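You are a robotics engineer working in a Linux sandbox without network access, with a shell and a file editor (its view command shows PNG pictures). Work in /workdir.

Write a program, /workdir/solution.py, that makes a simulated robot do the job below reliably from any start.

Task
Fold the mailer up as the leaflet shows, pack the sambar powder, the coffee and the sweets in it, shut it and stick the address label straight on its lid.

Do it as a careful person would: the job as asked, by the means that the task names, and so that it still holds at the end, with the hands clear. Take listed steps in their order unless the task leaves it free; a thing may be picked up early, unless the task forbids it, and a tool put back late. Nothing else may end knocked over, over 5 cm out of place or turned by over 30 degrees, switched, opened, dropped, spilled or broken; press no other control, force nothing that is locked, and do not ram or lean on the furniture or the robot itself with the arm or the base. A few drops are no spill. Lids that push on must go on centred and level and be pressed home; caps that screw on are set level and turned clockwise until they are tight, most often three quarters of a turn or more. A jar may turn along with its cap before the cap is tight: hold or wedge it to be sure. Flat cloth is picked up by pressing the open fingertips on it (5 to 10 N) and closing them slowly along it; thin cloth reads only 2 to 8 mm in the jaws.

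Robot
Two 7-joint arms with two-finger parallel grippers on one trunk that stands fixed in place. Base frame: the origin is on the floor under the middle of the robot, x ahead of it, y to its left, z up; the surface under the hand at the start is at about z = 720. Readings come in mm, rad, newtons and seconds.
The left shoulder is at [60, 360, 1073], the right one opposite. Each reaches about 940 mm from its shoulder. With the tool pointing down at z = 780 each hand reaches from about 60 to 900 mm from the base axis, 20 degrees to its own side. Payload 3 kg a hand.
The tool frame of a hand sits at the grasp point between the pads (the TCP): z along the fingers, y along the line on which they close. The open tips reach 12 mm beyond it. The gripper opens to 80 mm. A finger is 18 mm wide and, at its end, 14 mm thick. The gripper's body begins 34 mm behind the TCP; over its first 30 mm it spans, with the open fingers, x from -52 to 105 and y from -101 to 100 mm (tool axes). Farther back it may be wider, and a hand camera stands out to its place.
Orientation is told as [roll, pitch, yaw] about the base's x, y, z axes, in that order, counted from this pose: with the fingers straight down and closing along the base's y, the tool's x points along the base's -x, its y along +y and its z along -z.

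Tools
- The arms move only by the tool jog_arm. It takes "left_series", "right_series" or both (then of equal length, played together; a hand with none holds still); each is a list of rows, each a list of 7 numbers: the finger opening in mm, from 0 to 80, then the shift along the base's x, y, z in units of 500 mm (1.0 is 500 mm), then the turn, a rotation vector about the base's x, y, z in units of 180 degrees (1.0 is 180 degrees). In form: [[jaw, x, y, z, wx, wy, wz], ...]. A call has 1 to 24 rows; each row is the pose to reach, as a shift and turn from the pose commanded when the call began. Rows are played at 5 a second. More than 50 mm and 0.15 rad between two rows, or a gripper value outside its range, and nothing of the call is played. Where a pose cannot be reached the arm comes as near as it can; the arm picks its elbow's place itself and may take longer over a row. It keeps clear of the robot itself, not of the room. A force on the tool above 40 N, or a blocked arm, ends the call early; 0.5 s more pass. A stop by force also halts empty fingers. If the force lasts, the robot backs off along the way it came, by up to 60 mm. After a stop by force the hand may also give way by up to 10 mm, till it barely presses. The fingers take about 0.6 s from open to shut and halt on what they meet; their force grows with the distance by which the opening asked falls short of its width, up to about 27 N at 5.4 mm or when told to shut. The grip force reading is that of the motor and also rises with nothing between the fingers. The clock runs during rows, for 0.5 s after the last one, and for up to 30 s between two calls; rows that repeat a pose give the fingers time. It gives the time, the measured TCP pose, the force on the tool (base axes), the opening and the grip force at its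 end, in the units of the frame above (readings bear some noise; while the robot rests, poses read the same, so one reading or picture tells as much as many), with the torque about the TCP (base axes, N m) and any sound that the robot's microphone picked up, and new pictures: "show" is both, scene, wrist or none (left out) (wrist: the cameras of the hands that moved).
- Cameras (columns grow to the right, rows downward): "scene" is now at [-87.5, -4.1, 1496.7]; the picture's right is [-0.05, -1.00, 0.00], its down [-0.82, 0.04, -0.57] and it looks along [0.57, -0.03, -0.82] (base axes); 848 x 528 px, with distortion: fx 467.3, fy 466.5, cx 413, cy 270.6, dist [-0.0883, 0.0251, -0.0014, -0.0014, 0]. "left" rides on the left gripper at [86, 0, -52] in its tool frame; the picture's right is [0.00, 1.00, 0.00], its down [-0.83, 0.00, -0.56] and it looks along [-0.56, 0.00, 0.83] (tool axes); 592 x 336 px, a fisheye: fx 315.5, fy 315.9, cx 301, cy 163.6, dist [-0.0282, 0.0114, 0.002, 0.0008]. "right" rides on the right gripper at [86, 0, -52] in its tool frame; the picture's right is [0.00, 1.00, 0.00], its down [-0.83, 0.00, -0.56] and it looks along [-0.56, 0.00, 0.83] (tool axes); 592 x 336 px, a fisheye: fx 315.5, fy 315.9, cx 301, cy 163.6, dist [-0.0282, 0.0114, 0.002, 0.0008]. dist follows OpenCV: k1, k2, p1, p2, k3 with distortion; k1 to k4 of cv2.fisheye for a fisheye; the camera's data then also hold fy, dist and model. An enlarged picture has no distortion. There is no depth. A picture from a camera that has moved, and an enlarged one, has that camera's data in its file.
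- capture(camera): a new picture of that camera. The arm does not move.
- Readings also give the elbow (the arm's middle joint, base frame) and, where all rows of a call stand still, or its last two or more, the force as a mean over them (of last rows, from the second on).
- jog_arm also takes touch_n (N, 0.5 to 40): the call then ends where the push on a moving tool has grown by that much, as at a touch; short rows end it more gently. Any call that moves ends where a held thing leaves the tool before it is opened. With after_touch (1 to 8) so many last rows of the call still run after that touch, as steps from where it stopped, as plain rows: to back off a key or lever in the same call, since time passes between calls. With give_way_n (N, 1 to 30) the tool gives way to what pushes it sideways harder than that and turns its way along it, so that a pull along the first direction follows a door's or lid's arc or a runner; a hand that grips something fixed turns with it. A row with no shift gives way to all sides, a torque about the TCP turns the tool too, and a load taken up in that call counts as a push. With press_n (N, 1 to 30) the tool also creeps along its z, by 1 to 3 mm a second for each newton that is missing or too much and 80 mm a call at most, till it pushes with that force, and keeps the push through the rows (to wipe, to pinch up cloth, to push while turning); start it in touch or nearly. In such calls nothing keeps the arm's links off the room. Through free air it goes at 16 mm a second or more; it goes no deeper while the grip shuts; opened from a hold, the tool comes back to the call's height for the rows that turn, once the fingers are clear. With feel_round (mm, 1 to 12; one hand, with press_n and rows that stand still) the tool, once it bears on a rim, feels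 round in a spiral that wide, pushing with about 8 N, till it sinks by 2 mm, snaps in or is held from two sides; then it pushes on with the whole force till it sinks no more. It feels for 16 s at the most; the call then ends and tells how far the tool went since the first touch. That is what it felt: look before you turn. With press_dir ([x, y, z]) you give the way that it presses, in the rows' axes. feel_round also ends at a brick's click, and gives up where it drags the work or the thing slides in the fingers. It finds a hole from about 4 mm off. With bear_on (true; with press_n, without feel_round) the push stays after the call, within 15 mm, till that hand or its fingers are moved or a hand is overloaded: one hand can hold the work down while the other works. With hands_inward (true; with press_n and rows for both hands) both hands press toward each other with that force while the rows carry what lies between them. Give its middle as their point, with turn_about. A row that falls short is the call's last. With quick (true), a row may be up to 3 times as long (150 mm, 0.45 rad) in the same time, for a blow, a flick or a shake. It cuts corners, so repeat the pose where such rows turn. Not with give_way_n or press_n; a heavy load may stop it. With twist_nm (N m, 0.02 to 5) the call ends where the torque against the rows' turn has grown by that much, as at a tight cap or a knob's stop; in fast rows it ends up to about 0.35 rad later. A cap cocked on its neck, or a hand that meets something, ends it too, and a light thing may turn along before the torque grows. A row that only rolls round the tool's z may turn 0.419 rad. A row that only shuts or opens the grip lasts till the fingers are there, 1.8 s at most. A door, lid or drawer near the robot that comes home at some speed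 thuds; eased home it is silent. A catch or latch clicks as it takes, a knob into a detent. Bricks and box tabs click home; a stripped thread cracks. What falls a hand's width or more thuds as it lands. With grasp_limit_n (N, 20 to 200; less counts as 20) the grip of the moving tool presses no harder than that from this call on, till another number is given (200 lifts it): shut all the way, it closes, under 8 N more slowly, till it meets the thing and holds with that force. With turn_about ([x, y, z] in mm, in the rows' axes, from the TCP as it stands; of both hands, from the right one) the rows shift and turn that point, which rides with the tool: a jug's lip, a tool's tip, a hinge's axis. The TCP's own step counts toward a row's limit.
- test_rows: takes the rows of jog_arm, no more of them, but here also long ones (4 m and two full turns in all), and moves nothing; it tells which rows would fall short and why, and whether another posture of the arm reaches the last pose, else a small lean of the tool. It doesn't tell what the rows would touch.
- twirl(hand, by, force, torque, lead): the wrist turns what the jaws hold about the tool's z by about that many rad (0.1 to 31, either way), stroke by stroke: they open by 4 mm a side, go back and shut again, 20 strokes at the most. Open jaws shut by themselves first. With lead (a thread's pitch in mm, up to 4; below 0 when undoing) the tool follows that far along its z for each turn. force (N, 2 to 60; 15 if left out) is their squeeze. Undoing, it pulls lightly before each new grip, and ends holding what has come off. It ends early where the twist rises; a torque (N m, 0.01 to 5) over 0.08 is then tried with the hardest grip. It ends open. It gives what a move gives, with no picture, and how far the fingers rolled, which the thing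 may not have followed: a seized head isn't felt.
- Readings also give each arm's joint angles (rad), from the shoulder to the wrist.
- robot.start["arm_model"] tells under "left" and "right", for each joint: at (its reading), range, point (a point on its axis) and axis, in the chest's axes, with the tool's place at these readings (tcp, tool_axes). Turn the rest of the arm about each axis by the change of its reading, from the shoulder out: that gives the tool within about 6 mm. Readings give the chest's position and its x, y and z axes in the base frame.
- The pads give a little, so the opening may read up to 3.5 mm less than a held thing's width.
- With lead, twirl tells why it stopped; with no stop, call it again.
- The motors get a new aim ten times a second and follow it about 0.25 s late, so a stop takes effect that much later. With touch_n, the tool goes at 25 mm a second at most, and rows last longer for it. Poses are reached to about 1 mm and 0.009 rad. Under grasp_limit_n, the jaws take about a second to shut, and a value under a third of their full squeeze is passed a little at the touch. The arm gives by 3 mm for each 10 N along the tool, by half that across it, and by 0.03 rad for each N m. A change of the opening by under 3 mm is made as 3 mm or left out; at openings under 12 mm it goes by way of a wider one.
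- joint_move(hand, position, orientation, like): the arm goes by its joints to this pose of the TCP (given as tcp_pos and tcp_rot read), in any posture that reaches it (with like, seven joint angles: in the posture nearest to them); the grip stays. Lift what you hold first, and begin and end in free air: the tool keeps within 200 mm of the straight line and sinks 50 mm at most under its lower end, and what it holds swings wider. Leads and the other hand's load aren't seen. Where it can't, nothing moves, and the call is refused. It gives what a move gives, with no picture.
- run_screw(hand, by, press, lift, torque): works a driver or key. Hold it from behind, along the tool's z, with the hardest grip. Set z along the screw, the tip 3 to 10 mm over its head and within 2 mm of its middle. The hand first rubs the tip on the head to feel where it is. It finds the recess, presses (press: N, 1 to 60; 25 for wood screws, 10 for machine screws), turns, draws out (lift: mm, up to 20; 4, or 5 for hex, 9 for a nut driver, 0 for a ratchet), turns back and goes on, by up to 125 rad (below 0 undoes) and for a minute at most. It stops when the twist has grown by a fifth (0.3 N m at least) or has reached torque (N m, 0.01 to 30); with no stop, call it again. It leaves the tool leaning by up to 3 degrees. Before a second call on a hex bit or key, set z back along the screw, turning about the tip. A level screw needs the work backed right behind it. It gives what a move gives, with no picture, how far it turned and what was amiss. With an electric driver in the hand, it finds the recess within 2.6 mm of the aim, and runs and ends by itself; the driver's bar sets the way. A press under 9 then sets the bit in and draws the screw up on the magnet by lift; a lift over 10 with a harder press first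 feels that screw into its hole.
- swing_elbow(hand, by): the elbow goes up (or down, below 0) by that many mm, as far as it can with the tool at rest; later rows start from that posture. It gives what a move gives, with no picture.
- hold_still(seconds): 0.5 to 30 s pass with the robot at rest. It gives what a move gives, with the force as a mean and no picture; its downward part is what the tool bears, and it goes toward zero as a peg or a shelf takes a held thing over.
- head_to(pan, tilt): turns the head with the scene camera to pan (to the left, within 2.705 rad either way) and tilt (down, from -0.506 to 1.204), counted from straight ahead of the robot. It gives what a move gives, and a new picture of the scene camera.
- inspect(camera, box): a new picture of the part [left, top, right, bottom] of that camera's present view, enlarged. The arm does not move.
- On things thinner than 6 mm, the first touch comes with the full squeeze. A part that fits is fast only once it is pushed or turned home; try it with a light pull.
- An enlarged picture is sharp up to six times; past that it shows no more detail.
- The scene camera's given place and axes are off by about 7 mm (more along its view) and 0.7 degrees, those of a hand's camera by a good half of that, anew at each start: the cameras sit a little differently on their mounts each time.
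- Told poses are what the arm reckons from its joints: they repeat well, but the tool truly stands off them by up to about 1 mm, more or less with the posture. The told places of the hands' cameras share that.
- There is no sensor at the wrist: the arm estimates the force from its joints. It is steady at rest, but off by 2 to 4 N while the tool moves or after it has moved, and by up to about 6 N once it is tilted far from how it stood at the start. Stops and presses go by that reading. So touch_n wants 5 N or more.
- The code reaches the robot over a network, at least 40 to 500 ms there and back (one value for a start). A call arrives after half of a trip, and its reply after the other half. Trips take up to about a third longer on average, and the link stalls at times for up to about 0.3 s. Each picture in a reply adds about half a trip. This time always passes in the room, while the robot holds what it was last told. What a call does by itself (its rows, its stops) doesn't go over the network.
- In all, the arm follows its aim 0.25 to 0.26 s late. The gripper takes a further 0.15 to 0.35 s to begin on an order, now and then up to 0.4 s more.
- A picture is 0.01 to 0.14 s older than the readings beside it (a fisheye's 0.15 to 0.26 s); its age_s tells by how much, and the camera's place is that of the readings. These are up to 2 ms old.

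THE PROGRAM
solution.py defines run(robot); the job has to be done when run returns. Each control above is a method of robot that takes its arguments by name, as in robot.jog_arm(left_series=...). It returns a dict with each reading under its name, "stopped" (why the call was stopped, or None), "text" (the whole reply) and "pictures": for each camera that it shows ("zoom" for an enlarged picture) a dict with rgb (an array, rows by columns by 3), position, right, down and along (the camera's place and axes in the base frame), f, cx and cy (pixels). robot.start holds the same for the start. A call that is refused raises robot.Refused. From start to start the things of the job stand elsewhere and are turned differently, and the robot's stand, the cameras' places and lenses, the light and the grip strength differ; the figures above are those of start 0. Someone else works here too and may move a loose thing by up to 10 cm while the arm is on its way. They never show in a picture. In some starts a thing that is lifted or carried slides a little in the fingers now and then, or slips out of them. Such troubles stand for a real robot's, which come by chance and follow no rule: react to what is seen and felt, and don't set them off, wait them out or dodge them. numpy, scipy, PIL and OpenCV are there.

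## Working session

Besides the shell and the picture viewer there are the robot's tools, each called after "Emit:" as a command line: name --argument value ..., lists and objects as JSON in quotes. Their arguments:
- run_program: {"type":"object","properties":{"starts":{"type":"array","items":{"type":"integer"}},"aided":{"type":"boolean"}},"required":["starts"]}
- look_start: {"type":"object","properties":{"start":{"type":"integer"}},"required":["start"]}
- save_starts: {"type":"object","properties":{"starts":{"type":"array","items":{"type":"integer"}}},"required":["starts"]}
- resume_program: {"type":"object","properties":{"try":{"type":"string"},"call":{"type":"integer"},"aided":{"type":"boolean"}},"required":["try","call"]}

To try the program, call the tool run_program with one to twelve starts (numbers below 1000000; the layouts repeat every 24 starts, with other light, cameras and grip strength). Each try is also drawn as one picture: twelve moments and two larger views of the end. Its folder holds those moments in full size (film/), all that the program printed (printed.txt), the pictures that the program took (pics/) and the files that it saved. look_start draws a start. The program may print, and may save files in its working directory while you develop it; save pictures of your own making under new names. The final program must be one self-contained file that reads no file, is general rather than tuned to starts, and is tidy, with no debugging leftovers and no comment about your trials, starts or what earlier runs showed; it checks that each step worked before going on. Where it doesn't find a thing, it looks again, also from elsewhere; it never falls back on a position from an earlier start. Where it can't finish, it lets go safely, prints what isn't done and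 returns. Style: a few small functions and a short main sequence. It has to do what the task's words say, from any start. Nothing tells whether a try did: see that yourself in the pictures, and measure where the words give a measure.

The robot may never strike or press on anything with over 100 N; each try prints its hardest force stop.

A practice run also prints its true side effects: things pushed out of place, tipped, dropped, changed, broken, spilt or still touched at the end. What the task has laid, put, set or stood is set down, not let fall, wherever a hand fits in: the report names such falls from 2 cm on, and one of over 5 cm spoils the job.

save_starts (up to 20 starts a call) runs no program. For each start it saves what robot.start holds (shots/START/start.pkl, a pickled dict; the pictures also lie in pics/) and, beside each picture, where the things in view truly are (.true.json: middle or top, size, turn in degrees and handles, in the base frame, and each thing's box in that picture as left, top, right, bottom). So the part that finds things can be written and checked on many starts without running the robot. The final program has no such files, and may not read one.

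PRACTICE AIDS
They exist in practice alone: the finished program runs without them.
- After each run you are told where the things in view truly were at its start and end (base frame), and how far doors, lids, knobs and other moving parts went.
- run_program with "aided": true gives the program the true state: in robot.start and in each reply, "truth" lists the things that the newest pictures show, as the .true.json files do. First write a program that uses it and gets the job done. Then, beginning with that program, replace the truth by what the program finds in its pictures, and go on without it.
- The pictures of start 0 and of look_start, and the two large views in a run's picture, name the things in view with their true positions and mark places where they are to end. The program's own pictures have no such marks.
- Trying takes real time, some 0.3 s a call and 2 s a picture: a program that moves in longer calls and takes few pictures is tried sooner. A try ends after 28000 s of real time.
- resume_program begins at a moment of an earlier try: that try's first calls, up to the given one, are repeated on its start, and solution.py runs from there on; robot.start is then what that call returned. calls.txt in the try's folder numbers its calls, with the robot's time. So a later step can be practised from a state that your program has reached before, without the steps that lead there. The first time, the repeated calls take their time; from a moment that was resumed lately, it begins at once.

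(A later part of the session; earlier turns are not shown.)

Emit:
run_program --starts '[24,25,26,27,28,29,30,31,32,33,34,35]' --aided true

```text
start 24: the program ran to its end; ended at 21 s after 20 calls; force stops 0; side effects: none; picture: runs/069_start24/film.png
truly, at the start (base frame, mm): mailer middle [494.0, -84.0, 721.0], turned -129.0 degrees; sambar powder middle [461.0, 183.0, 738.0], turned 35.0 degrees; mailer inside top [497.0, -86.0, 723.0], turned -129.0 degrees; coffee middle [407.0, 249.0, 738.0], turned 39.0 degrees; sweets middle [354.0, 314.0, 738.0], turned 43.0 degrees; address label middle [454.0, -413.0, 795.0], turned -104.0 degrees; parcel goods board middle [407.0, 249.0, 724.0], turned 39.0 degrees; mailer lid middle [630.0, -195.0, 721.0], turned to -0.0 degrees (shut 90.0, open 0.0); mailer back wall middle [562.0, -140.0, 721.0], turned to -0.0 degrees (shut 90.0, open 0.0); mailer right lid wing middle [561.0, -278.0, 721.0], turned to 0.0 degrees (shut 90.0, open 0.0); mailer tuck flap middle [694.0, -247.0, 721.0], turned to -0.0 degrees (shut 90.0, open 0.0); mailer right back ear middle [489.0, -227.0, 721.0], turned to 0.0 degrees (shut 90.0, open 0.0); mailer left lid wing middle [697.0, -111.0, 721.0], turned to 0.0 degrees (shut 90.0, open 0.0); mailer left front ear middle [498.0, 60.0, 721.0], turned to -0.0 degrees (shut 90.0, open 0.0); mailer left back ear middle [633.0, -50.0, 721.0], turned to 0.0 degrees (shut 90.0, open 0.0); mailer left inner wall middle [622.0, 74.0, 721.0], turned to 0.0 degrees (shut 90.0, open 0.0)
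truly, at the end (base frame, mm): mailer middle [494.0, -84.0, 721.0], turned -129.0 degrees; sambar powder middle [461.0, 183.0, 738.0], turned 35.0 degrees; mailer inside top [497.0, -86.0, 723.0], turned -129.0 degrees; coffee middle [407.0, 249.0, 738.0], turned 39.0 degrees; sweets middle [354.0, 314.0, 738.0], turned 43.0 degrees; address label middle [454.0, -413.0, 795.0], turned -104.0 degrees; mailer left front ear middle [498.0, 60.0, 721.0], turned to -0.0 degrees (shut 90.0, open 0.0); mailer right back ear middle [489.0, -227.0, 721.0], turned to 0.0 degrees (shut 90.0, open 0.0); mailer right lid wing middle [561.0, -278.0, 721.0], turned to 0.0 degrees (shut 90.0, open 0.0); mailer left outer wall middle [575.0, 16.0, 721.0], turned to -0.0 degrees (shut 90.0, open 0.0); mailer left wall top middle [598.0, 45.0, 721.0], turned to 0.0 degrees (shut 90.0, open 0.0); mailer front wall middle [425.0, -28.0, 721.0], turned to 0.0 degrees (shut 90.0, open 0.0); mailer left inner wall middle [622.0, 74.0, 721.0], turned to 0.0 degrees (shut 90.0, open 0.0); mailer right outer wall middle [413.0, -183.0, 721.0], turned to -0.0 degrees (shut 90.0, open 0.0); mailer right wall top middle [389.0, -212.0, 721.0], turned to 0.0 degrees (shut 90.0, open 0.0); mailer back wall middle [562.0, -140.0, 721.0], turned to -0.0 degrees (shut 90.0, open 0.0)
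truly, parts that move: mailer lid turns from 90 (shut) to 0 (open) degrees: -0 at the start, -0 to -0 on the way, -0 at the end; mailer back wall turns from 90 (shut) to 0 (open) degrees: -0 at the start, -0 to -0 on the way, -0 at the end; mailer right lid wing turns from 90 (shut) to 0 (open) degrees: 0 at the start, 0 to 0 on the way, 0 at the end; mailer tuck flap turns from 90 (shut) to 0 (open) degrees: -0 at the start, -0 to -0 on the way, -0 at the end; mailer right back ear turns from 90 (shut) to 0 (open) degrees: 0 at the start, 0 to 0 on the way, 0 at the end; mailer left lid wing turns from 90 (shut) to 0 (open) degrees: 0 at the start, 0 to 0 on the way, 0 at the end; mailer left front ear turns from 90 (shut) to 0 (open) degrees: -0 at the start, -0 to -0 on the way, -0 at the end; mailer left back ear turns from 90 (shut) to 0 (open) degrees: 0 at the start, 0 to 0 on the way, 0 at the end

start 25: the program ran to its end; ended at 22 s after 20 calls; force stops 0; side effects: none; picture: runs/069_start25/film.png
truly, at the start (base frame, mm): mailer middle [436.0, -112.0, 721.0], turned -79.0 degrees; sambar powder middle [531.0, 346.0, 738.0], turned -160.0 degrees; mailer inside top [440.0, -112.0, 723.0], turned -79.0 degrees; coffee middle [566.0, 268.0, 738.0], turned -156.0 degrees; sweets middle [601.0, 191.0, 738.0], turned -152.0 degrees; address label middle [531.0, -443.0, 795.0], turned -75.0 degrees; mailer right back ear middle [544.0, -207.0, 721.0], turned to 0.0 degrees (shut 90.0, open 0.0); mailer right lid wing middle [629.0, -183.0, 721.0], turned to 0.0 degrees (shut 90.0, open 0.0); mailer right outer wall middle [462.0, -238.0, 721.0], turned to -0.0 degrees (shut 90.0, open 0.0); mailer right wall top middle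 [469.0, -275.0, 721.0], turned to 0.0 degrees (shut 90.0, open 0.0); mailer back wall middle [523.0, -95.0, 721.0], turned to -0.0 degrees (shut 90.0, open 0.0); mailer right inner wall middle [477.0, -311.0, 721.0], turned to 0.0 degrees (shut 90.0, open 0.0); mailer lid middle [608.0, -78.0, 721.0], turned to -0.0 degrees (shut 90.0, open 0.0); label feeder middle [571.0, -433.0, 757.0], turned -75.0 degrees; parcel goods board middle [566.0, 268.0, 724.0], turned -156.0 degrees; mailer right front ear middle [374.0, -241.0, 721.0], turned to -0.0 degrees (shut 90.0, open 0.0)
truly, at the end (base frame, mm): mailer middle [436.0, -112.0, 721.0], turned -79.0 degrees; sambar powder middle [531.0, 346.0, 738.0], turned -160.0 degrees; mailer inside top [440.0, -112.0, 723.0], turned -79.0 degrees; coffee middle [566.0, 268.0, 738.0], turned -156.0 degrees; sweets middle [601.0, 191.0, 738.0], turned -152.0 degrees; address label middle [531.0, -443.0, 795.0], turned -75.0 degrees; mailer right outer wall middle [462.0, -238.0, 721.0], turned to -0.0 degrees (shut 90.0, open 0.0); mailer right wall top middle [469.0, -275.0, 721.0], turned to 0.0 degrees (shut 90.0, open 0.0); mailer left back ear middle [499.0, 16.0, 721.0], turned to 0.0 degrees (shut 90.0, open 0.0); mailer right inner wall middle [477.0, -311.0, 721.0], turned to 0.0 degrees (shut 90.0, open 0.0); mailer right back ear middle [544.0, -207.0, 721.0], turned to 0.0 degrees (shut 90.0, open 0.0); mailer left wall top middle [403.0, 50.0, 721.0], turned to 0.0 degrees (shut 90.0, open 0.0); mailer left outer wall middle [411.0, 13.0, 721.0], turned to -0.0 degrees (shut 90.0, open 0.0); mailer left inner wall middle [396.0, 87.0, 721.0], turned to 0.0 degrees (shut 90.0, open 0.0); mailer right front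 ear middle [374.0, -241.0, 721.0], turned to -0.0 degrees (shut 90.0, open 0.0); mailer left lid wing middle [586.0, 28.0, 721.0], turned to 0.0 degrees (shut 90.0, open 0.0)
truly, parts that move: mailer right back ear turns from 90 (shut) to 0 (open) degrees: 0 at the start, 0 to 0 on the way, 0 at the end; mailer right lid wing turns from 90 (shut) to 0 (open) degrees: 0 at the start, 0 to 0 on the way, 0 at the end; mailer right outer wall turns from 90 (shut) to 0 (open) degrees: -0 at the start, -0 to -0 on the way, -0 at the end; mailer right wall top turns from 90 (shut) to 0 (open) degrees: 0 at the start, 0 to 0 on the way, 0 at the end; mailer back wall turns from 90 (shut) to 0 (open) degrees: -0 at the start, -0 to -0 on the way, -0 at the end; mailer right inner wall turns from 90 (shut) to 0 (open) degrees: 0 at the start, 0 to 0 on the way, 0 at the end; mailer lid turns from 90 (shut) to 0 (open) degrees: -0 at the start, -0 to -0 on the way, -0 at the end; mailer right front ear turns from 90 (shut) to 0 (open) degrees: -0 at the start, -0 to -0 on the way, -0 at the end

start 26: the program ran to its end; ended at 23 s after 20 calls; force stops 0; side effects: none; picture: runs/069_start26/film.png
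truly, at the start (base frame, mm): mailer middle [481.0, 63.0, 721.0], turned -83.0 degrees; sambar powder middle [364.0, 361.0, 738.0], turned 4.0 degrees; mailer inside top [485.0, 63.0, 723.0], turned -83.0 degrees; coffee middle [353.0, 446.0, 738.0], turned 8.0 degrees; sweets middle [342.0, 530.0, 738.0], turned 12.0 degrees; address label middle [490.0, -301.0, 795.0], turned -78.0 degrees; mailer right lid wing middle [667.0, -24.0, 721.0], turned to 0.0 degrees (shut 90.0, open 0.0); mailer right back ear middle [581.0, -40.0, 721.0], turned to 0.0 degrees (shut 90.0, open 0.0); mailer lid middle [655.0, 83.0, 721.0], turned to -0.0 degrees (shut 90.0, open 0.0); mailer back wall middle [569.0, 73.0, 721.0], turned to -0.0 degrees (shut 90.0, open 0.0); mailer right outer wall middle [496.0, -64.0, 721.0], turned to -0.0 degrees (shut 90.0, open 0.0); parcel goods board middle [353.0, 446.0, 724.0], turned 8.0 degrees; mailer right wall top middle [500.0, -102.0, 721.0], turned to 0.0 degrees (shut 90.0, open 0.0); mailer tuck flap middle [738.0, 92.0, 721.0], turned to -0.0 degrees (shut 90.0, open 0.0); mailer right inner wall middle [504.0, -139.0, 721.0], turned to 0.0 degrees (shut 90.0, open 0.0); mailer left lid wing middle [643.0, 190.0, 721.0], turned to 0.0 degrees (shut 90.0, open 0.0)
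truly, at the end (base frame, mm): mailer middle [481.0, 63.0, 721.0], turned -83.0 degrees; sambar powder middle [364.0, 361.0, 738.0], turned 4.0 degrees; mailer inside top [485.0, 63.0, 723.0], turned -83.0 degrees; coffee middle [353.0, 446.0, 738.0], turned 8.0 degrees; sweets middle [342.0, 530.0, 738.0], turned 12.0 degrees; address label middle [490.0, -301.0, 795.0], turned -78.0 degrees; mailer right outer wall middle [496.0, -64.0, 721.0], turned to -0.0 degrees (shut 90.0, open 0.0); mailer right wall top middle [500.0, -102.0, 721.0], turned to 0.0 degrees (shut 90.0, open 0.0); mailer left back ear middle [554.0, 186.0, 721.0], turned to 0.0 degrees (shut 90.0, open 0.0); mailer right back ear middle [581.0, -40.0, 721.0], turned to 0.0 degrees (shut 90.0, open 0.0); mailer right inner wall middle [504.0, -139.0, 721.0], turned to 0.0 degrees (shut 90.0, open 0.0); mailer left wall top middle [462.0, 227.0, 721.0], turned to 0.0 degrees (shut 90.0, open 0.0); mailer left outer wall middle [466.0, 190.0, 721.0], turned to -0.0 degrees (shut 90.0, open 0.0); mailer left inner wall middle [458.0, 264.0, 721.0], turned to 0.0 degrees (shut 90.0, open 0.0); mailer left lid wing middle [643.0, 190.0, 721.0], turned to 0.0 degrees (shut 90.0, open 0.0); mailer right front ear middle [408.0, -60.0, 721.0], turned to -0.0 degrees (shut 90.0, open 0.0)
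truly, parts that move: mailer right lid wing turns from 90 (shut) to 0 (open) degrees: 0 at the start, 0 to 0 on the way, 0 at the end; mailer right back ear turns from 90 (shut) to 0 (open) degrees: 0 at the start, 0 to 0 on the way, 0 at the end; mailer lid turns from 90 (shut) to 0 (open) degrees: -0 at the start, -0 to -0 on the way, -0 at the end; mailer back wall turns from 90 (shut) to 0 (open) degrees: -0 at the start, -0 to -0 on the way, -0 at the end; mailer right outer wall turns from 90 (shut) to 0 (open) degrees: -0 at the start, -0 to -0 on the way, -0 at the end; mailer right wall top turns from 90 (shut) to 0 (open) degrees: 0 at the start, 0 to 0 on the way, 0 at the end; mailer tuck flap turns from 90 (shut) to 0 (open) degrees: -0 at the start, -0 to -0 on the way, -0 at the end; mailer right inner wall turns from 90 (shut) to 0 (open) degrees: 0 at the start, 0 to 0 on the way, 0 at the end

start 27: the program ran to its end; ended at 21 s after 20 calls; force stops 0; side effects: none; picture: runs/069_start27/film.png
truly, at the start (base frame, mm): mailer middle [375.0, 193.0, 721.0], turned -90.0 degrees; sambar powder middle [432.0, 492.0, 738.0], turned -36.0 degrees; mailer inside top [379.0, 193.0, 723.0], turned -90.0 degrees; coffee middle [478.0, 563.0, 738.0], turned -32.0 degrees; sweets middle [524.0, 635.0, 738.0], turned -28.0 degrees; address label middle [338.0, -176.0, 795.0], turned -120.0 degrees; mailer right back ear middle [463.0, 80.0, 721.0], turned to 0.0 degrees (shut 90.0, open 0.0); mailer right lid wing middle [551.0, 87.0, 721.0], turned to 0.0 degrees (shut 90.0, open 0.0); mailer right outer wall middle [376.0, 65.0, 721.0], turned to -0.0 degrees (shut 90.0, open 0.0); mailer right wall top middle [376.0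, 27.0, 721.0], turned to 0.0 degrees (shut 90.0, open 0.0); mailer right inner wall middle [376.0, -10.0, 721.0], turned to 0.0 degrees (shut 90.0, open 0.0); mailer back wall middle [463.0, 194.0, 721.0], turned to -0.0 degrees (shut 90.0, open 0.0); mailer lid middle [550.0, 195.0, 721.0], turned to -0.0 degrees (shut 90.0, open 0.0); mailer right front ear middle [288.0, 79.0, 721.0], turned to -0.0 degrees (shut 90.0, open 0.0); parcel goods board middle [478.0, 563.0, 724.0], turned -32.0 degrees; mailer tuck flap middle [633.0, 195.0, 721.0], turned to -0.0 degrees (shut 90.0, open 0.0)
truly, at the end (base frame, mm): mailer middle [375.0, 193.0, 721.0], turned -90.0 degrees; sambar powder middle [432.0, 492.0, 738.0], turned -36.0 degrees; mailer inside top [379.0, 193.0, 723.0], turned -90.0 degrees; coffee middle [478.0, 563.0, 738.0], turned -32.0 degrees; sweets middle [524.0, 635.0, 738.0], turned -28.0 degrees; address label middle [338.0, -176.0, 795.0], turned -120.0 degrees; mailer left back ear middle [461.0, 308.0, 721.0], turned to 0.0 degrees (shut 90.0, open 0.0); mailer right back ear middle [463.0, 80.0, 721.0], turned to 0.0 degrees (shut 90.0, open 0.0); mailer right wall top middle [376.0, 27.0, 721.0], turned to 0.0 degrees (shut 90.0, open 0.0); mailer right outer wall middle [376.0, 65.0, 721.0], turned to -0.0 degrees (shut 90.0, open 0.0); mailer left wall top middle [373.0, 359.0, 721.0], turned to 0.0 degrees (shut 90.0, open 0.0); mailer left outer wall middle [374.0, 321.0, 721.0], turned to -0.0 degrees (shut 90.0, open 0.0); mailer right inner wall middle [376.0, -10.0, 721.0], turned to 0.0 degrees (shut 90.0, open 0.0); mailer left inner wall middle [373.0, 396.0, 721.0], turned to 0.0 degrees (shut 90.0, open 0.0); mailer left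 lid wing middle [549.0, 302.0, 721.0], turned to 0.0 degrees (shut 90.0, open 0.0); mailer right lid wing middle [551.0, 87.0, 721.0], turned to 0.0 degrees (shut 90.0, open 0.0)
truly, parts that move: mailer right back ear turns from 90 (shut) to 0 (open) degrees: 0 at the start, 0 to 0 on the way, 0 at the end; mailer right lid wing turns from 90 (shut) to 0 (open) degrees: 0 at the start, 0 to 0 on the way, 0 at the end; mailer right outer wall turns from 90 (shut) to 0 (open) degrees: -0 at the start, -0 to -0 on the way, -0 at the end; mailer right wall top turns from 90 (shut) to 0 (open) degrees: 0 at the start, 0 to 0 on the way, 0 at the end; mailer right inner wall turns from 90 (shut) to 0 (open) degrees: 0 at the start, 0 to 0 on the way, 0 at the end; mailer back wall turns from 90 (shut) to 0 (open) degrees: -0 at the start, -0 to -0 on the way, -0 at the end; mailer lid turns from 90 (shut) to 0 (open) degrees: -0 at the start, -0 to -0 on the way, -0 at the end; mailer right front ear turns from 90 (shut) to 0 (open) degrees: -0 at the start, -0 to -0 on the way, -0 at the end

start 28: the program ran to its end; ended at 26 s after 20 calls; force stops 0; side effects: none; picture: runs/069_start28/film.png
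truly, at the start (base frame, mm): mailer middle [425.0, -131.0, 721.0], turned -53.0 degrees; sambar powder middle [581.0, 218.0, 738.0], turned 33.0 degrees; mailer inside top [428.0, -129.0, 723.0], turned -53.0 degrees; coffee middle [529.0, 286.0, 738.0], turned 37.0 degrees; sweets middle [478.0, 353.0, 738.0], turned 41.0 degrees; address label middle [429.0, -438.0, 795.0], turned -84.0 degrees; parcel goods board middle [529.0, 286.0, 724.0], turned 37.0 degrees; mailer right back ear middle [563.0, -171.0, 721.0], turned to 0.0 degrees (shut 90.0, open 0.0); mailer right outer wall middle [501.0, -234.0, 721.0], turned to -0.0 degrees (shut 90.0, open 0.0); mailer back wall middle [496.0, -79.0, 721.0], turned to -0.0 degrees (shut 90.0, open 0.0); mailer right wall top middle [524.0, -265.0, 721.0], turned to 0.0 degrees (shut 90.0, open 0.0); mailer right lid wing middle [630.0, -113.0, 721.0], turned to 0.0 degrees (shut 90.0, open 0.0); mailer right inner wall middle [546.0, -294.0, 721.0], turned to 0.0 degrees (shut 90.0, open 0.0); mailer right front ear middle [423.0, -275.0, 721.0], turned to -0.0 degrees (shut 90.0, open 0.0); mailer left lid wing middle [502.0, 59.0, 721.0], turned to 0.0 degrees (shut 90.0, open 0.0); mailer lid middle [566.0, -27.0, 721.0], turned to -0.0 degrees (shut 90.0, open 0.0)
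truly, at the end (base frame, mm): mailer middle [425.0, -131.0, 721.0], turned -53.0 degrees; sambar powder middle [581.0, 218.0, 738.0], turned 33.0 degrees; mailer inside top [428.0, -129.0, 723.0], turned -53.0 degrees; coffee middle [529.0, 286.0, 738.0], turned 37.0 degrees; sweets middle [478.0, 353.0, 738.0], turned 41.0 degrees; address label middle [429.0, -438.0, 795.0], turned -84.0 degrees; mailer right outer wall middle [501.0, -234.0, 721.0], turned to -0.0 degrees (shut 90.0, open 0.0); mailer right front ear middle [423.0, -275.0, 721.0], turned to -0.0 degrees (shut 90.0, open 0.0); mailer left lid wing middle [502.0, 59.0, 721.0], turned to 0.0 degrees (shut 90.0, open 0.0); mailer left back ear middle [427.0, 12.0, 721.0], turned to 0.0 degrees (shut 90.0, open 0.0); mailer right wall top middle [524.0, -265.0, 721.0], turned to 0.0 degrees (shut 90.0, open 0.0); mailer right inner wall middle [546.0, -294.0, 721.0], turned to 0.0 degrees (shut 90.0, open 0.0); mailer front wall middle [354.0, -184.0, 721.0], turned to 0.0 degrees (shut 90.0, open 0.0); mailer right back ear middle [563.0, -171.0, 721.0], turned to 0.0 degrees (shut 90.0, open 0.0); mailer lid middle [566.0, -27.0, 721.0], turned to -0.0 degrees (shut 90.0, open 0.0); mailer left outer wall middle [349.0, -29.0, 721.0], turned to -0.0 degrees (shut 90.0, open 0.0)
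truly, parts that move: mailer right back ear turns from 90 (shut) to 0 (open) degrees: 0 at the start, 0 to 0 on the way, 0 at the end; mailer right outer wall turns from 90 (shut) to 0 (open) degrees: -0 at the start, -0 to -0 on the way, -0 at the end; mailer back wall turns from 90 (shut) to 0 (open) degrees: -0 at the start, -0 to -0 on the way, -0 at the end; mailer right wall top turns from 90 (shut) to 0 (open) degrees: 0 at the start, 0 to 0 on the way, 0 at the end; mailer right lid wing turns from 90 (shut) to 0 (open) degrees: 0 at the start, 0 to 0 on the way, 0 at the end; mailer right inner wall turns from 90 (shut) to 0 (open) degrees: 0 at the start, 0 to 0 on the way, 0 at the end; mailer right front ear turns from 90 (shut) to 0 (open) degrees: -0 at the start, -0 to -0 on the way, -0 at the end; mailer left lid wing turns from 90 (shut) to 0 (open) degrees: 0 at the start, 0 to 0 on the way, 0 at the end

start 29: the program ran to its end; ended at 23 s after 20 calls; force stops 0; side effects: none; picture: runs/069_start29/film.png
truly, at the start (base frame, mm): mailer middle [489.0, -22.0, 721.0], turned -83.0 degrees; sambar powder middle [494.0, 397.0, 738.0], turned -135.0 degrees; mailer inside top [493.0, -22.0, 723.0], turned -83.0 degrees; coffee middle [558.0, 342.0, 738.0], turned -131.0 degrees; sweets middle [623.0, 287.0, 738.0], turned -127.0 degrees; address label middle [505.0, -467.0, 795.0], turned -46.0 degrees; mailer right back ear middle [590.0, -124.0, 721.0], turned to 0.0 degrees (shut 90.0, open 0.0); mailer right wall top middle [510.0, -187.0, 721.0], turned to 0.0 degrees (shut 90.0, open 0.0); mailer right outer wall middle [505.0, -149.0, 721.0], turned to -0.0 degrees (shut 90.0, open 0.0); mailer right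 inner wall middle [515.0, -224.0, 721.0], turned to 0.0 degrees (shut 90.0, open 0.0); mailer right lid wing middle [677.0, -107.0, 721.0], turned to 0.0 degrees (shut 90.0, open 0.0); mailer back wall middle [577.0, -11.0, 721.0], turned to -0.0 degrees (shut 90.0, open 0.0); mailer right front ear middle [417.0, -146.0, 721.0], turned to -0.0 degrees (shut 90.0, open 0.0); mailer lid middle [663.0, 0.0, 721.0], turned to -0.0 degrees (shut 90.0, open 0.0); mailer left inner wall middle [464.0, 179.0, 721.0], turned to 0.0 degrees (shut 90.0, open 0.0); mailer front wall middle [402.0, -34.0, 721.0], turned to 0.0 degrees (shut 90.0, open 0.0)
truly, at the end (base frame, mm): mailer middle [489.0, -22.0, 721.0], turned -83.0 degrees; sambar powder middle [494.0, 397.0, 738.0], turned -135.0 degrees; mailer inside top [493.0, -22.0, 723.0], turned -83.0 degrees; coffee middle [558.0, 342.0, 738.0], turned -131.0 degrees; sweets middle [623.0, 287.0, 738.0], turned -127.0 degrees; address label middle [505.0, -467.0, 795.0], turned -46.0 degrees; mailer left back ear middle [561.0, 102.0, 721.0], turned to 0.0 degrees (shut 90.0, open 0.0); mailer right outer wall middle [505.0, -149.0, 721.0], turned to -0.0 degrees (shut 90.0, open 0.0); mailer right wall top middle [510.0, -187.0, 721.0], turned to 0.0 degrees (shut 90.0, open 0.0); mailer right back ear middle [590.0, -124.0, 721.0], turned to 0.0 degrees (shut 90.0, open 0.0); mailer right inner wall middle [515.0, -224.0, 721.0], turned to 0.0 degrees (shut 90.0, open 0.0); mailer left wall top middle [468.0, 142.0, 721.0], turned to 0.0 degrees (shut 90.0, open 0.0); mailer left outer wall middle [473.0, 105.0, 721.0], turned to -0.0 degrees (shut 90.0, open 0.0); mailer left inner wall middle [464.0, 179.0, 721.0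], turned to 0.0 degrees (shut 90.0, open 0.0); mailer left lid wing middle [650.0, 106.0, 721.0], turned to 0.0 degrees (shut 90.0, open 0.0); mailer right front ear middle [417.0, -146.0, 721.0], turned to -0.0 degrees (shut 90.0, open 0.0)
truly, parts that move: mailer right back ear turns from 90 (shut) to 0 (open) degrees: 0 at the start, 0 to 0 on the way, 0 at the end; mailer right wall top turns from 90 (shut) to 0 (open) degrees: 0 at the start, 0 to 0 on the way, 0 at the end; mailer right outer wall turns from 90 (shut) to 0 (open) degrees: -0 at the start, -0 to -0 on the way, -0 at the end; mailer right inner wall turns from 90 (shut) to 0 (open) degrees: 0 at the start, 0 to 0 on the way, 0 at the end; mailer right lid wing turns from 90 (shut) to 0 (open) degrees: 0 at the start, 0 to 0 on the way, 0 at the end; mailer back wall turns from 90 (shut) to 0 (open) degrees: -0 at the start, -0 to -0 on the way, -0 at the end; mailer right front ear turns from 90 (shut) to 0 (open) degrees: -0 at the start, -0 to -0 on the way, -0 at the end; mailer lid turns from 90 (shut) to 0 (open) degrees: -0 at the start, -0 to -0 on the way, -0 at the end

start 30: the program ran to its end; ended at 22 s after 20 calls; force stops 0; side effects: none; picture: runs/069_start30/film.png
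truly, at the start (base frame, mm): mailer middle [501.0, 95.0, 721.0], turned -117.0 degrees; sambar powder middle [498.0, 449.0, 738.0], turned -65.0 degrees; mailer inside top [504.0, 93.0, 723.0], turned -117.0 degrees; coffee middle [573.0, 491.0, 738.0], turned -61.0 degrees; sweets middle [647.0, 532.0, 738.0], turned -57.0 degrees; address label middle [356.0, -292.0, 795.0], turned -71.0 degrees; mailer back wall middle [580.0, 55.0, 721.0], turned to -0.0 degrees (shut 90.0, open 0.0); mailer right back ear middle [527.0, -46.0, 721.0], turned to 0.0 degrees (shut 90.0, open 0.0); mailer right lid wing middle [608.0, -80.0, 721.0], turned to 0.0 degrees (shut 90.0, open 0.0); mailer lid middle [657.0, 16.0, 721.0], turned to -0.0 degrees (shut 90.0, open 0.0); mailer right outer wall middle [443.0, -19.0, 721.0], turned to -0.0 degrees (shut 90.0, open 0.0); mailer right wall top middle [426.0, -53.0, 721.0], turned to 0.0 degrees (shut 90.0, open 0.0); mailer left back ear middle [630.0, 157.0, 721.0], turned to 0.0 degrees (shut 90.0, open 0.0); mailer tuck flap middle [732.0, -22.0, 721.0], turned to -0.0 degrees (shut 90.0, open 0.0); mailer right inner wall middle [409.0, -86.0, 721.0], turned to 0.0 degrees (shut 90.0, open 0.0); parcel goods board middle [573.0, 491.0, 724.0], turned -61.0 degrees
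truly, at the end (base frame, mm): mailer middle [501.0, 95.0, 721.0], turned -117.0 degrees; sambar powder middle [498.0, 449.0, 738.0], turned -65.0 degrees; mailer inside top [504.0, 93.0, 723.0], turned -117.0 degrees; coffee middle [573.0, 491.0, 738.0], turned -61.0 degrees; sweets middle [647.0, 532.0, 738.0], turned -57.0 degrees; address label middle [356.0, -292.0, 795.0], turned -71.0 degrees; mailer left outer wall middle [558.0, 209.0, 721.0], turned to -0.0 degrees (shut 90.0, open 0.0); mailer left wall top middle [575.0, 243.0, 721.0], turned to 0.0 degrees (shut 90.0, open 0.0); mailer right back ear middle [527.0, -46.0, 721.0], turned to 0.0 degrees (shut 90.0, open 0.0); mailer right lid wing middle [608.0, -80.0, 721.0], turned to 0.0 degrees (shut 90.0, open 0.0); mailer left inner wall middle [592.0, 276.0, 721.0], turned to 0.0 degrees (shut 90.0, open 0.0); mailer left front ear middle [474.0, 236.0, 721.0], turned to -0.0 degrees (shut 90.0, open 0.0); mailer left back ear middle [630.0, 157.0, 721.0], turned to 0.0 degrees (shut 90.0, open 0.0); mailer right outer wall middle [443.0, -19.0, 721.0], turned to -0.0 degrees (shut 90.0, open 0.0); mailer right wall top middle [426.0, -53.0, 721.0], turned to 0.0 degrees (shut 90.0, open 0.0); mailer back wall middle [580.0, 55.0, 721.0], turned to -0.0 degrees (shut 90.0, open 0.0)
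truly, parts that move: mailer back wall turns from 90 (shut) to 0 (open) degrees: -0 at the start, -0 to -0 on the way, -0 at the end; mailer right back ear turns from 90 (shut) to 0 (open) degrees: 0 at the start, 0 to 0 on the way, 0 at the end; mailer right lid wing turns from 90 (shut) to 0 (open) degrees: 0 at the start, 0 to 0 on the way, 0 at the end; mailer lid turns from 90 (shut) to 0 (open) degrees: -0 at the start, -0 to -0 on the way, -0 at the end; mailer right outer wall turns from 90 (shut) to 0 (open) degrees: -0 at the start, -0 to -0 on the way, -0 at the end; mailer right wall top turns from 90 (shut) to 0 (open) degrees: 0 at the start, 0 to 0 on the way, 0 at the end; mailer left back ear turns from 90 (shut) to 0 (open) degrees: 0 at the start, 0 to 0 on the way, 0 at the end; mailer tuck flap turns from 90 (shut) to 0 (open) degrees: -0 at the start, -0 to -0 on the way, -0 at the end

start 31: the program ran to its end; ended at 22 s after 20 calls; force stops 0; side effects: none; picture: runs/069_start31/film.png
truly, at the start (base frame, mm): mailer middle [389.0, -28.0, 721.0], turned -115.0 degrees; sambar powder middle [473.0, 413.0, 738.0], turned 124.0 degrees; mailer inside top [393.0, -29.0, 723.0], turned -115.0 degrees; coffee middle [406.0, 361.0, 738.0], turned 128.0 degrees; sweets middle [339.0, 309.0, 738.0], turned 132.0 degrees; address label middle [337.0, -394.0, 795.0], turned -111.0 degrees; mailer lid middle [548.0, -102.0, 721.0], turned to -0.0 degrees (shut 90.0, open 0.0); mailer back wall middle [470.0, -65.0, 721.0], turned to -0.0 degrees (shut 90.0, open 0.0); mailer left lid wing middle [594.0, -4.0, 721.0], turned to 0.0 degrees (shut 90.0, open 0.0); mailer left back ear middle [516.0, 39.0, 721.0],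 turned to 0.0 degrees (shut 90.0, open 0.0); parcel goods board middle [406.0, 361.0, 724.0], turned 128.0 degrees; mailer tuck flap middle [624.0, -137.0, 721.0], turned to -0.0 degrees (shut 90.0, open 0.0); mailer right lid wing middle [503.0, -199.0, 721.0], turned to 0.0 degrees (shut 90.0, open 0.0); mailer left outer wall middle [443.0, 88.0, 721.0], turned to -0.0 degrees (shut 90.0, open 0.0); mailer right back ear middle [420.0, -168.0, 721.0], turned to 0.0 degrees (shut 90.0, open 0.0); mailer left wall top middle [459.0, 123.0, 721.0], turned to 0.0 degrees (shut 90.0, open 0.0)
truly, at the end (base frame, mm): mailer middle [389.0, -28.0, 721.0], turned -115.0 degrees; sambar powder middle [473.0, 413.0, 738.0], turned 124.0 degrees; mailer inside top [393.0, -29.0, 723.0], turned -115.0 degrees; coffee middle [406.0, 361.0, 738.0], turned 128.0 degrees; sweets middle [339.0, 309.0, 738.0], turned 132.0 degrees; address label middle [337.0, -394.0, 795.0], turned -111.0 degrees; mailer right back ear middle [420.0, -168.0, 721.0], turned to 0.0 degrees (shut 90.0, open 0.0); mailer left wall top middle [459.0, 123.0, 721.0], turned to 0.0 degrees (shut 90.0, open 0.0); mailer left outer wall middle [443.0, 88.0, 721.0], turned to -0.0 degrees (shut 90.0, open 0.0); mailer left inner wall middle [475.0, 156.0, 721.0], turned to 0.0 degrees (shut 90.0, open 0.0); mailer left front ear middle [359.0, 112.0, 721.0], turned to -0.0 degrees (shut 90.0, open 0.0); mailer right lid wing middle [503.0, -199.0, 721.0], turned to 0.0 degrees (shut 90.0, open 0.0); mailer right outer wall middle [335.0, -144.0, 721.0], turned to -0.0 degrees (shut 90.0, open 0.0); mailer right wall top middle [319.0, -178.0, 721.0], turned to 0.0 degrees (shut 90.0, open 0.0); mailer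 left back ear middle [516.0, 39.0, 721.0], turned to 0.0 degrees (shut 90.0, open 0.0); mailer back wall middle [470.0, -65.0, 721.0], turned to -0.0 degrees (shut 90.0, open 0.0)
truly, parts that move: mailer lid turns from 90 (shut) to 0 (open) degrees: -0 at the start, -0 to -0 on the way, -0 at the end; mailer back wall turns from 90 (shut) to 0 (open) degrees: -0 at the start, -0 to -0 on the way, -0 at the end; mailer left lid wing turns from 90 (shut) to 0 (open) degrees: 0 at the start, 0 to 0 on the way, 0 at the end; mailer left back ear turns from 90 (shut) to 0 (open) degrees: 0 at the start, 0 to 0 on the way, 0 at the end; mailer tuck flap turns from 90 (shut) to 0 (open) degrees: -0 at the start, -0 to -0 on the way, -0 at the end; mailer right lid wing turns from 90 (shut) to 0 (open) degrees: 0 at the start, 0 to 0 on the way, 0 at the end; mailer left outer wall turns from 90 (shut) to 0 (open) degrees: -0 at the start, -0 to -0 on the way, -0 at the end; mailer right back ear turns from 90 (shut) to 0 (open) degrees: 0 at the start, 0 to 0 on the way, 0 at the end

start 32: the program ran to its end; ended at 27 s after 20 calls; force stops 0; side effects: none; picture: runs/069_start32/film.png
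truly, at the start (base frame, mm): mailer middle [456.0, 125.0, 721.0], turned -134.0 degrees; sambar powder middle [611.0, 497.0, 738.0], turned 73.0 degrees; mailer inside top [459.0, 122.0, 723.0], turned -134.0 degrees; coffee middle [528.0, 516.0, 738.0], turned 77.0 degrees; sweets middle [445.0, 535.0, 738.0], turned 81.0 degrees; address label middle [441.0, -204.0, 795.0], turned -112.0 degrees; mailer back wall middle [520.0, 63.0, 721.0], turned to -0.0 degrees (shut 90.0, open 0.0); mailer lid middle [582.0, 3.0, 721.0], turned to -0.0 degrees (shut 90.0, open 0.0); mailer left back ear middle [598.0, 146.0, 721.0], turned to 0.0 degrees (shut 90.0, open 0.0); mailer left lid wing middle [657.0, 80.0, 721.0], turned to 0.0 degrees (shut 90.0, open 0.0); mailer right back ear middle [439.0, -18.0, 721.0], turned to 0.0 degrees (shut 90.0, open 0.0); parcel goods board middle [528.0, 516.0, 724.0], turned 77.0 degrees; mailer left outer wall middle [545.0, 217.0, 721.0], turned to -0.0 degrees (shut 90.0, open 0.0); mailer right lid wing middle [507.0, -74.0, 721.0], turned to 0.0 degrees (shut 90.0, open 0.0); mailer left wall top middle [572.0, 244.0, 721.0], turned to 0.0 degrees (shut 90.0, open 0.0); mailer right outer wall middle [367.0, 33.0, 721.0], turned to -0.0 degrees (shut 90.0, open 0.0)
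truly, at the end (base frame, mm): mailer middle [456.0, 125.0, 721.0], turned -134.0 degrees; sambar powder middle [611.0, 497.0, 738.0], turned 73.0 degrees; mailer inside top [459.0, 122.0, 723.0], turned -134.0 degrees; coffee middle [528.0, 516.0, 738.0], turned 77.0 degrees; sweets middle [445.0, 535.0, 738.0], turned 81.0 degrees; address label middle [441.0, -204.0, 795.0], turned -112.0 degrees; mailer right lid wing middle [507.0, -74.0, 721.0], turned to 0.0 degrees (shut 90.0, open 0.0); mailer left front ear middle [473.0, 267.0, 721.0], turned to -0.0 degrees (shut 90.0, open 0.0); mailer left outer wall middle [545.0, 217.0, 721.0], turned to -0.0 degrees (shut 90.0, open 0.0); mailer right back ear middle [439.0, -18.0, 721.0], turned to 0.0 degrees (shut 90.0, open 0.0); mailer left wall top middle [572.0, 244.0, 721.0], turned to 0.0 degrees (shut 90.0, open 0.0); mailer front wall middle [393.0, 186.0, 721.0], turned to 0.0 degrees (shut 90.0, open 0.0); mailer left inner wall middle [598.0, 270.0, 721.0], turned to 0.0 degrees (shut 90.0, open 0.0); mailer lid middle [582.0, 3.0, 721.0], turned to -0.0 degrees (shut 90.0, open 0.0); label feeder middle [479.0, -219.0, 757.0], turned -112.0 degrees; mailer back wall middle [520.0, 63.0, 721.0], turned to -0.0 degrees (shut 90.0, open 0.0)
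truly, parts that move: mailer back wall turns from 90 (shut) to 0 (open) degrees: -0 at the start, -0 to -0 on the way, -0 at the end; mailer lid turns from 90 (shut) to 0 (open) degrees: -0 at the start, -0 to -0 on the way, -0 at the end; mailer left back ear turns from 90 (shut) to 0 (open) degrees: 0 at the start, 0 to 0 on the way, 0 at the end; mailer left lid wing turns from 90 (shut) to 0 (open) degrees: 0 at the start, 0 to 0 on the way, 0 at the end; mailer right back ear turns from 90 (shut) to 0 (open) degrees: 0 at the start, 0 to 0 on the way, 0 at the end; mailer left outer wall turns from 90 (shut) to 0 (open) degrees: -0 at the start, -0 to -0 on the way, -0 at the end; mailer right lid wing turns from 90 (shut) to 0 (open) degrees: 0 at the start, 0 to 0 on the way, 0 at the end; mailer left wall top turns from 90 (shut) to 0 (open) degrees: 0 at the start, 0 to 0 on the way, 0 at the end

start 33: the program ran to its end; ended at 23 s after 20 calls; force stops 0; side effects: none; picture: runs/069_start33/film.png
truly, at the start (base frame, mm): mailer middle [430.0, 29.0, 721.0], turned -124.0 degrees; sambar powder middle [374.0, 379.0, 738.0], turned -27.0 degrees; mailer inside top [433.0, 27.0, 723.0], turned -124.0 degrees; coffee middle [407.0, 458.0, 738.0], turned -23.0 degrees; sweets middle [439.0, 536.0, 738.0], turned -19.0 degrees; address label middle [410.0, -296.0, 795.0], turned -67.0 degrees; mailer back wall middle [503.0, -21.0, 721.0], turned to -0.0 degrees (shut 90.0, open 0.0); parcel goods board middle [407.0, 458.0, 724.0], turned -23.0 degrees; mailer left back ear middle [566.0, 74.0, 721.0], turned to 0.0 degrees (shut 90.0, open 0.0); mailer lid middle [575.0, -69.0, 721.0], turned to -0.0 degrees (shut 90.0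, open 0.0); mailer left lid wing middle [635.0, 20.0, 721.0], turned to 0.0 degrees (shut 90.0, open 0.0); mailer left outer wall middle [502.0, 135.0, 721.0], turned to -0.0 degrees (shut 90.0, open 0.0); mailer right back ear middle [438.0, -114.0, 721.0], turned to 0.0 degrees (shut 90.0, open 0.0); mailer left wall top middle [523.0, 166.0, 721.0], turned to 0.0 degrees (shut 90.0, open 0.0); mailer right lid wing middle [515.0, -158.0, 721.0], turned to 0.0 degrees (shut 90.0, open 0.0); mailer front wall middle [357.0, 79.0, 721.0], turned to 0.0 degrees (shut 90.0, open 0.0)
truly, at the end (base frame, mm): mailer middle [430.0, 29.0, 721.0], turned -124.0 degrees; sambar powder middle [374.0, 379.0, 738.0], turned -27.0 degrees; mailer inside top [433.0, 27.0, 723.0], turned -124.0 degrees; coffee middle [407.0, 458.0, 738.0], turned -23.0 degrees; sweets middle [439.0, 536.0, 738.0], turned -19.0 degrees; address label middle [410.0, -296.0, 795.0], turned -67.0 degrees; mailer left outer wall middle [502.0, 135.0, 721.0], turned to -0.0 degrees (shut 90.0, open 0.0); mailer right lid wing middle [515.0, -158.0, 721.0], turned to 0.0 degrees (shut 90.0, open 0.0); mailer right back ear middle [438.0, -114.0, 721.0], turned to 0.0 degrees (shut 90.0, open 0.0); mailer left front ear middle [422.0, 172.0, 721.0], turned to -0.0 degrees (shut 90.0, open 0.0); mailer left wall top middle [523.0, 166.0, 721.0], turned to 0.0 degrees (shut 90.0, open 0.0); label feeder middle [447.0, -280.0, 757.0], turned -67.0 degrees; mailer left inner wall middle [544.0, 197.0, 721.0], turned to 0.0 degrees (shut 90.0, open 0.0); mailer left back ear middle [566.0, 74.0, 721.0], turned to 0.0 degrees (shut 90.0, open 0.0); mailer front wall middle [357.0, 79.0, 721.0], turned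 to 0.0 degrees (shut 90.0, open 0.0); mailer lid middle [575.0, -69.0, 721.0], turned to -0.0 degrees (shut 90.0, open 0.0)
truly, parts that move: mailer back wall turns from 90 (shut) to 0 (open) degrees: -0 at the start, -0 to -0 on the way, -0 at the end; mailer left back ear turns from 90 (shut) to 0 (open) degrees: 0 at the start, 0 to 0 on the way, 0 at the end; mailer lid turns from 90 (shut) to 0 (open) degrees: -0 at the start, -0 to -0 on the way, -0 at the end; mailer left lid wing turns from 90 (shut) to 0 (open) degrees: 0 at the start, 0 to 0 on the way, 0 at the end; mailer left outer wall turns from 90 (shut) to 0 (open) degrees: -0 at the start, -0 to -0 on the way, -0 at the end; mailer right back ear turns from 90 (shut) to 0 (open) degrees: 0 at the start, 0 to 0 on the way, 0 at the end; mailer left wall top turns from 90 (shut) to 0 (open) degrees: 0 at the start, 0 to 0 on the way, 0 at the end; mailer right lid wing turns from 90 (shut) to 0 (open) degrees: 0 at the start, 0 to 0 on the way, 0 at the end

start 34: the program ran to its end; ended at 24 s after 20 calls; force stops 0; side effects: none; picture: runs/069_start34/film.png
truly, at the start (base frame, mm): mailer middle [479.0, 59.0, 721.0], turned -159.0 degrees; sambar powder middle [450.0, 468.0, 738.0], turned -163.0 degrees; mailer inside top [481.0, 55.0, 723.0], turned -159.0 degrees; coffee middle [480.0, 389.0, 738.0], turned -159.0 degrees; sweets middle [511.0, 309.0, 738.0], turned -155.0 degrees; address label middle [507.0, -375.0, 795.0], turned -99.0 degrees; parcel goods board middle [480.0, 389.0, 724.0], turned -159.0 degrees; mailer back wall middle [510.0, -24.0, 721.0], turned to -0.0 degrees (shut 90.0, open 0.0); mailer lid middle [541.0, -106.0, 721.0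], turned to -0.0 degrees (shut 90.0, open 0.0); mailer right back ear middle [403.0, -63.0, 721.0], turned to 0.0 degrees (shut 90.0, open 0.0); mailer right lid wing middle [440.0, -143.0, 721.0], turned to 0.0 degrees (shut 90.0, open 0.0); mailer right outer wall middle [359.0, 13.0, 721.0], turned to -0.0 degrees (shut 90.0, open 0.0); mailer tuck flap middle [570.0, -183.0, 721.0], turned to -0.0 degrees (shut 90.0, open 0.0); mailer left back ear middle [616.0, 17.0, 721.0], turned to 0.0 degrees (shut 90.0, open 0.0); mailer left lid wing middle [642.0, -67.0, 721.0], turned to 0.0 degrees (shut 90.0, open 0.0); mailer right wall top middle [324.0, 0.0, 721.0], turned to -0.0 degrees (shut 90.0, open 0.0)
truly, at the end (base frame, mm): mailer middle [479.0, 59.0, 721.0], turned -159.0 degrees; sambar powder middle [450.0, 468.0, 738.0], turned -163.0 degrees; mailer inside top [481.0, 55.0, 723.0], turned -159.0 degrees; coffee middle [480.0, 389.0, 738.0], turned -159.0 degrees; sweets middle [511.0, 309.0, 738.0], turned -155.0 degrees; address label middle [507.0, -375.0, 795.0], turned -99.0 degrees; mailer front wall middle [448.0, 141.0, 721.0], turned to 0.0 degrees (shut 90.0, open 0.0); mailer right lid wing middle [440.0, -143.0, 721.0], turned to 0.0 degrees (shut 90.0, open 0.0); mailer lid middle [541.0, -106.0, 721.0], turned to -0.0 degrees (shut 90.0, open 0.0); mailer left front ear middle [555.0, 180.0, 721.0], turned to -0.0 degrees (shut 90.0, open 0.0); mailer tuck flap middle [570.0, -183.0, 721.0], turned to -0.0 degrees (shut 90.0, open 0.0); mailer right back ear middle [403.0, -63.0, 721.0], turned to 0.0 degrees (shut 90.0, open 0.0); mailer left outer wall middle [599.0, 104.0, 721.0], turned to -0.0 degrees (shut 90.0, open 0.0);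 mailer back wall middle [510.0, -24.0, 721.0], turned to -0.0 degrees (shut 90.0, open 0.0); mailer right front ear middle [342.0, 100.0, 721.0], turned to -0.0 degrees (shut 90.0, open 0.0); mailer left wall top middle [634.0, 117.0, 721.0], turned to 0.0 degrees (shut 90.0, open 0.0)
truly, parts that move: mailer back wall turns from 90 (shut) to 0 (open) degrees: -0 at the start, -0 to -0 on the way, -0 at the end; mailer lid turns from 90 (shut) to 0 (open) degrees: -0 at the start, -0 to -0 on the way, -0 at the end; mailer right back ear turns from 90 (shut) to 0 (open) degrees: 0 at the start, 0 to 0 on the way, 0 at the end; mailer right lid wing turns from 90 (shut) to 0 (open) degrees: 0 at the start, 0 to 0 on the way, 0 at the end; mailer right outer wall turns from 90 (shut) to 0 (open) degrees: -0 at the start, -0 to -0 on the way, -0 at the end; mailer tuck flap turns from 90 (shut) to 0 (open) degrees: -0 at the start, -0 to -0 on the way, -0 at the end; mailer left back ear turns from 90 (shut) to 0 (open) degrees: 0 at the start, 0 to 0 on the way, 0 at the end; mailer left lid wing turns from 90 (shut) to 0 (open) degrees: 0 at the start, 0 to 0 on the way, 0 at the end

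start 35: the program ran to its end; ended at 23 s after 20 calls; force stops 0; side effects: none; picture: runs/069_start35/film.png
truly, at the start (base frame, mm): mailer middle [465.0, 82.0, 721.0], turned -70.0 degrees; sambar powder middle [569.0, 499.0, 738.0], turned 116.0 degrees; mailer inside top [468.0, 83.0, 723.0], turned -70.0 degrees; coffee middle [496.0, 456.0, 738.0], turned 120.0 degrees; sweets middle [422.0, 414.0, 738.0], turned 124.0 degrees; address label middle [451.0, -233.0, 795.0], turned -107.0 degrees; parcel goods board middle [496.0, 456.0, 724.0], turned 120.0 degrees; mailer right back ear middle [585.0, 4.0, 721.0], turned to 0.0 degrees (shut 90.0, open 0.0); mailer right lid wing middle [666.0, 39.0, 721.0], turned to 0.0 degrees (shut 90.0, open 0.0); mailer back wall middle [548.0, 111.0, 721.0], turned to -0.0 degrees (shut 90.0, open 0.0); mailer lid middle [630.0, 141.0, 721.0], turned to -0.0 degrees (shut 90.0, open 0.0); mailer right outer wall middle [508.0, -39.0, 721.0], turned to -0.0 degrees (shut 90.0, open 0.0); mailer right wall top middle [521.0, -75.0, 721.0], turned to 0.0 degrees (shut 90.0, open 0.0); mailer right inner wall middle [533.0, -110.0, 721.0], turned to 0.0 degrees (shut 90.0, open 0.0); mailer tuck flap middle [708.0, 169.0, 721.0], turned to -0.0 degrees (shut 90.0, open 0.0); mailer left back ear middle [508.0, 218.0, 721.0], turned to 0.0 degrees (shut 90.0, open 0.0)
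truly, at the end (base frame, mm): mailer middle [465.0, 82.0, 721.0], turned -70.0 degrees; sambar powder middle [569.0, 499.0, 738.0], turned 116.0 degrees; mailer inside top [468.0, 83.0, 723.0], turned -70.0 degrees; coffee middle [496.0, 456.0, 738.0], turned 120.0 degrees; sweets middle [422.0, 414.0, 738.0], turned 124.0 degrees; address label middle [451.0, -233.0, 795.0], turned -107.0 degrees; mailer right outer wall middle [508.0, -39.0, 721.0], turned to -0.0 degrees (shut 90.0, open 0.0); mailer right wall top middle [521.0, -75.0, 721.0], turned to 0.0 degrees (shut 90.0, open 0.0); mailer left back ear middle [508.0, 218.0, 721.0], turned to 0.0 degrees (shut 90.0, open 0.0); mailer right inner wall middle [533.0, -110.0, 721.0], turned to 0.0 degrees (shut 90.0, open 0.0); mailer right front ear middle [421.0, -55.0, 721.0], turned to -0.0 degrees (shut 90.0, open 0.0); mailer right back ear middle [585.0, 4.0, 721.0], turned to 0.0 degrees (shut 90.0, open 0.0); mailer left lid wing middle [593.0, 242.0, 721.0], turned to 0.0 degrees (shut 90.0, open 0.0); mailer left wall top middle [409.0, 238.0, 721.0], turned to 0.0 degrees (shut 90.0, open 0.0); mailer left outer wall middle [422.0, 202.0, 721.0], turned to -0.0 degrees (shut 90.0, open 0.0); mailer left inner wall middle [396.0, 273.0, 721.0], turned to 0.0 degrees (shut 90.0, open 0.0)
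truly, parts that move: mailer right back ear turns from 90 (shut) to 0 (open) degrees: 0 at the start, 0 to 0 on the way, 0 at the end; mailer right lid wing turns from 90 (shut) to 0 (open) degrees: 0 at the start, 0 to 0 on the way, 0 at the end; mailer back wall turns from 90 (shut) to 0 (open) degrees: -0 at the start, -0 to -0 on the way, -0 at the end; mailer lid turns from 90 (shut) to 0 (open) degrees: -0 at the start, -0 to -0 on the way, -0 at the end; mailer right outer wall turns from 90 (shut) to 0 (open) degrees: -0 at the start, -0 to -0 on the way, -0 at the end; mailer right wall top turns from 90 (shut) to 0 (open) degrees: 0 at the start, 0 to 0 on the way, 0 at the end; mailer right inner wall turns from 90 (shut) to 0 (open) degrees: 0 at the start, 0 to 0 on the way, 0 at the end; mailer tuck flap turns from 90 (shut) to 0 (open) degrees: -0 at the start, -0 to -0 on the way, -0 at the end
```

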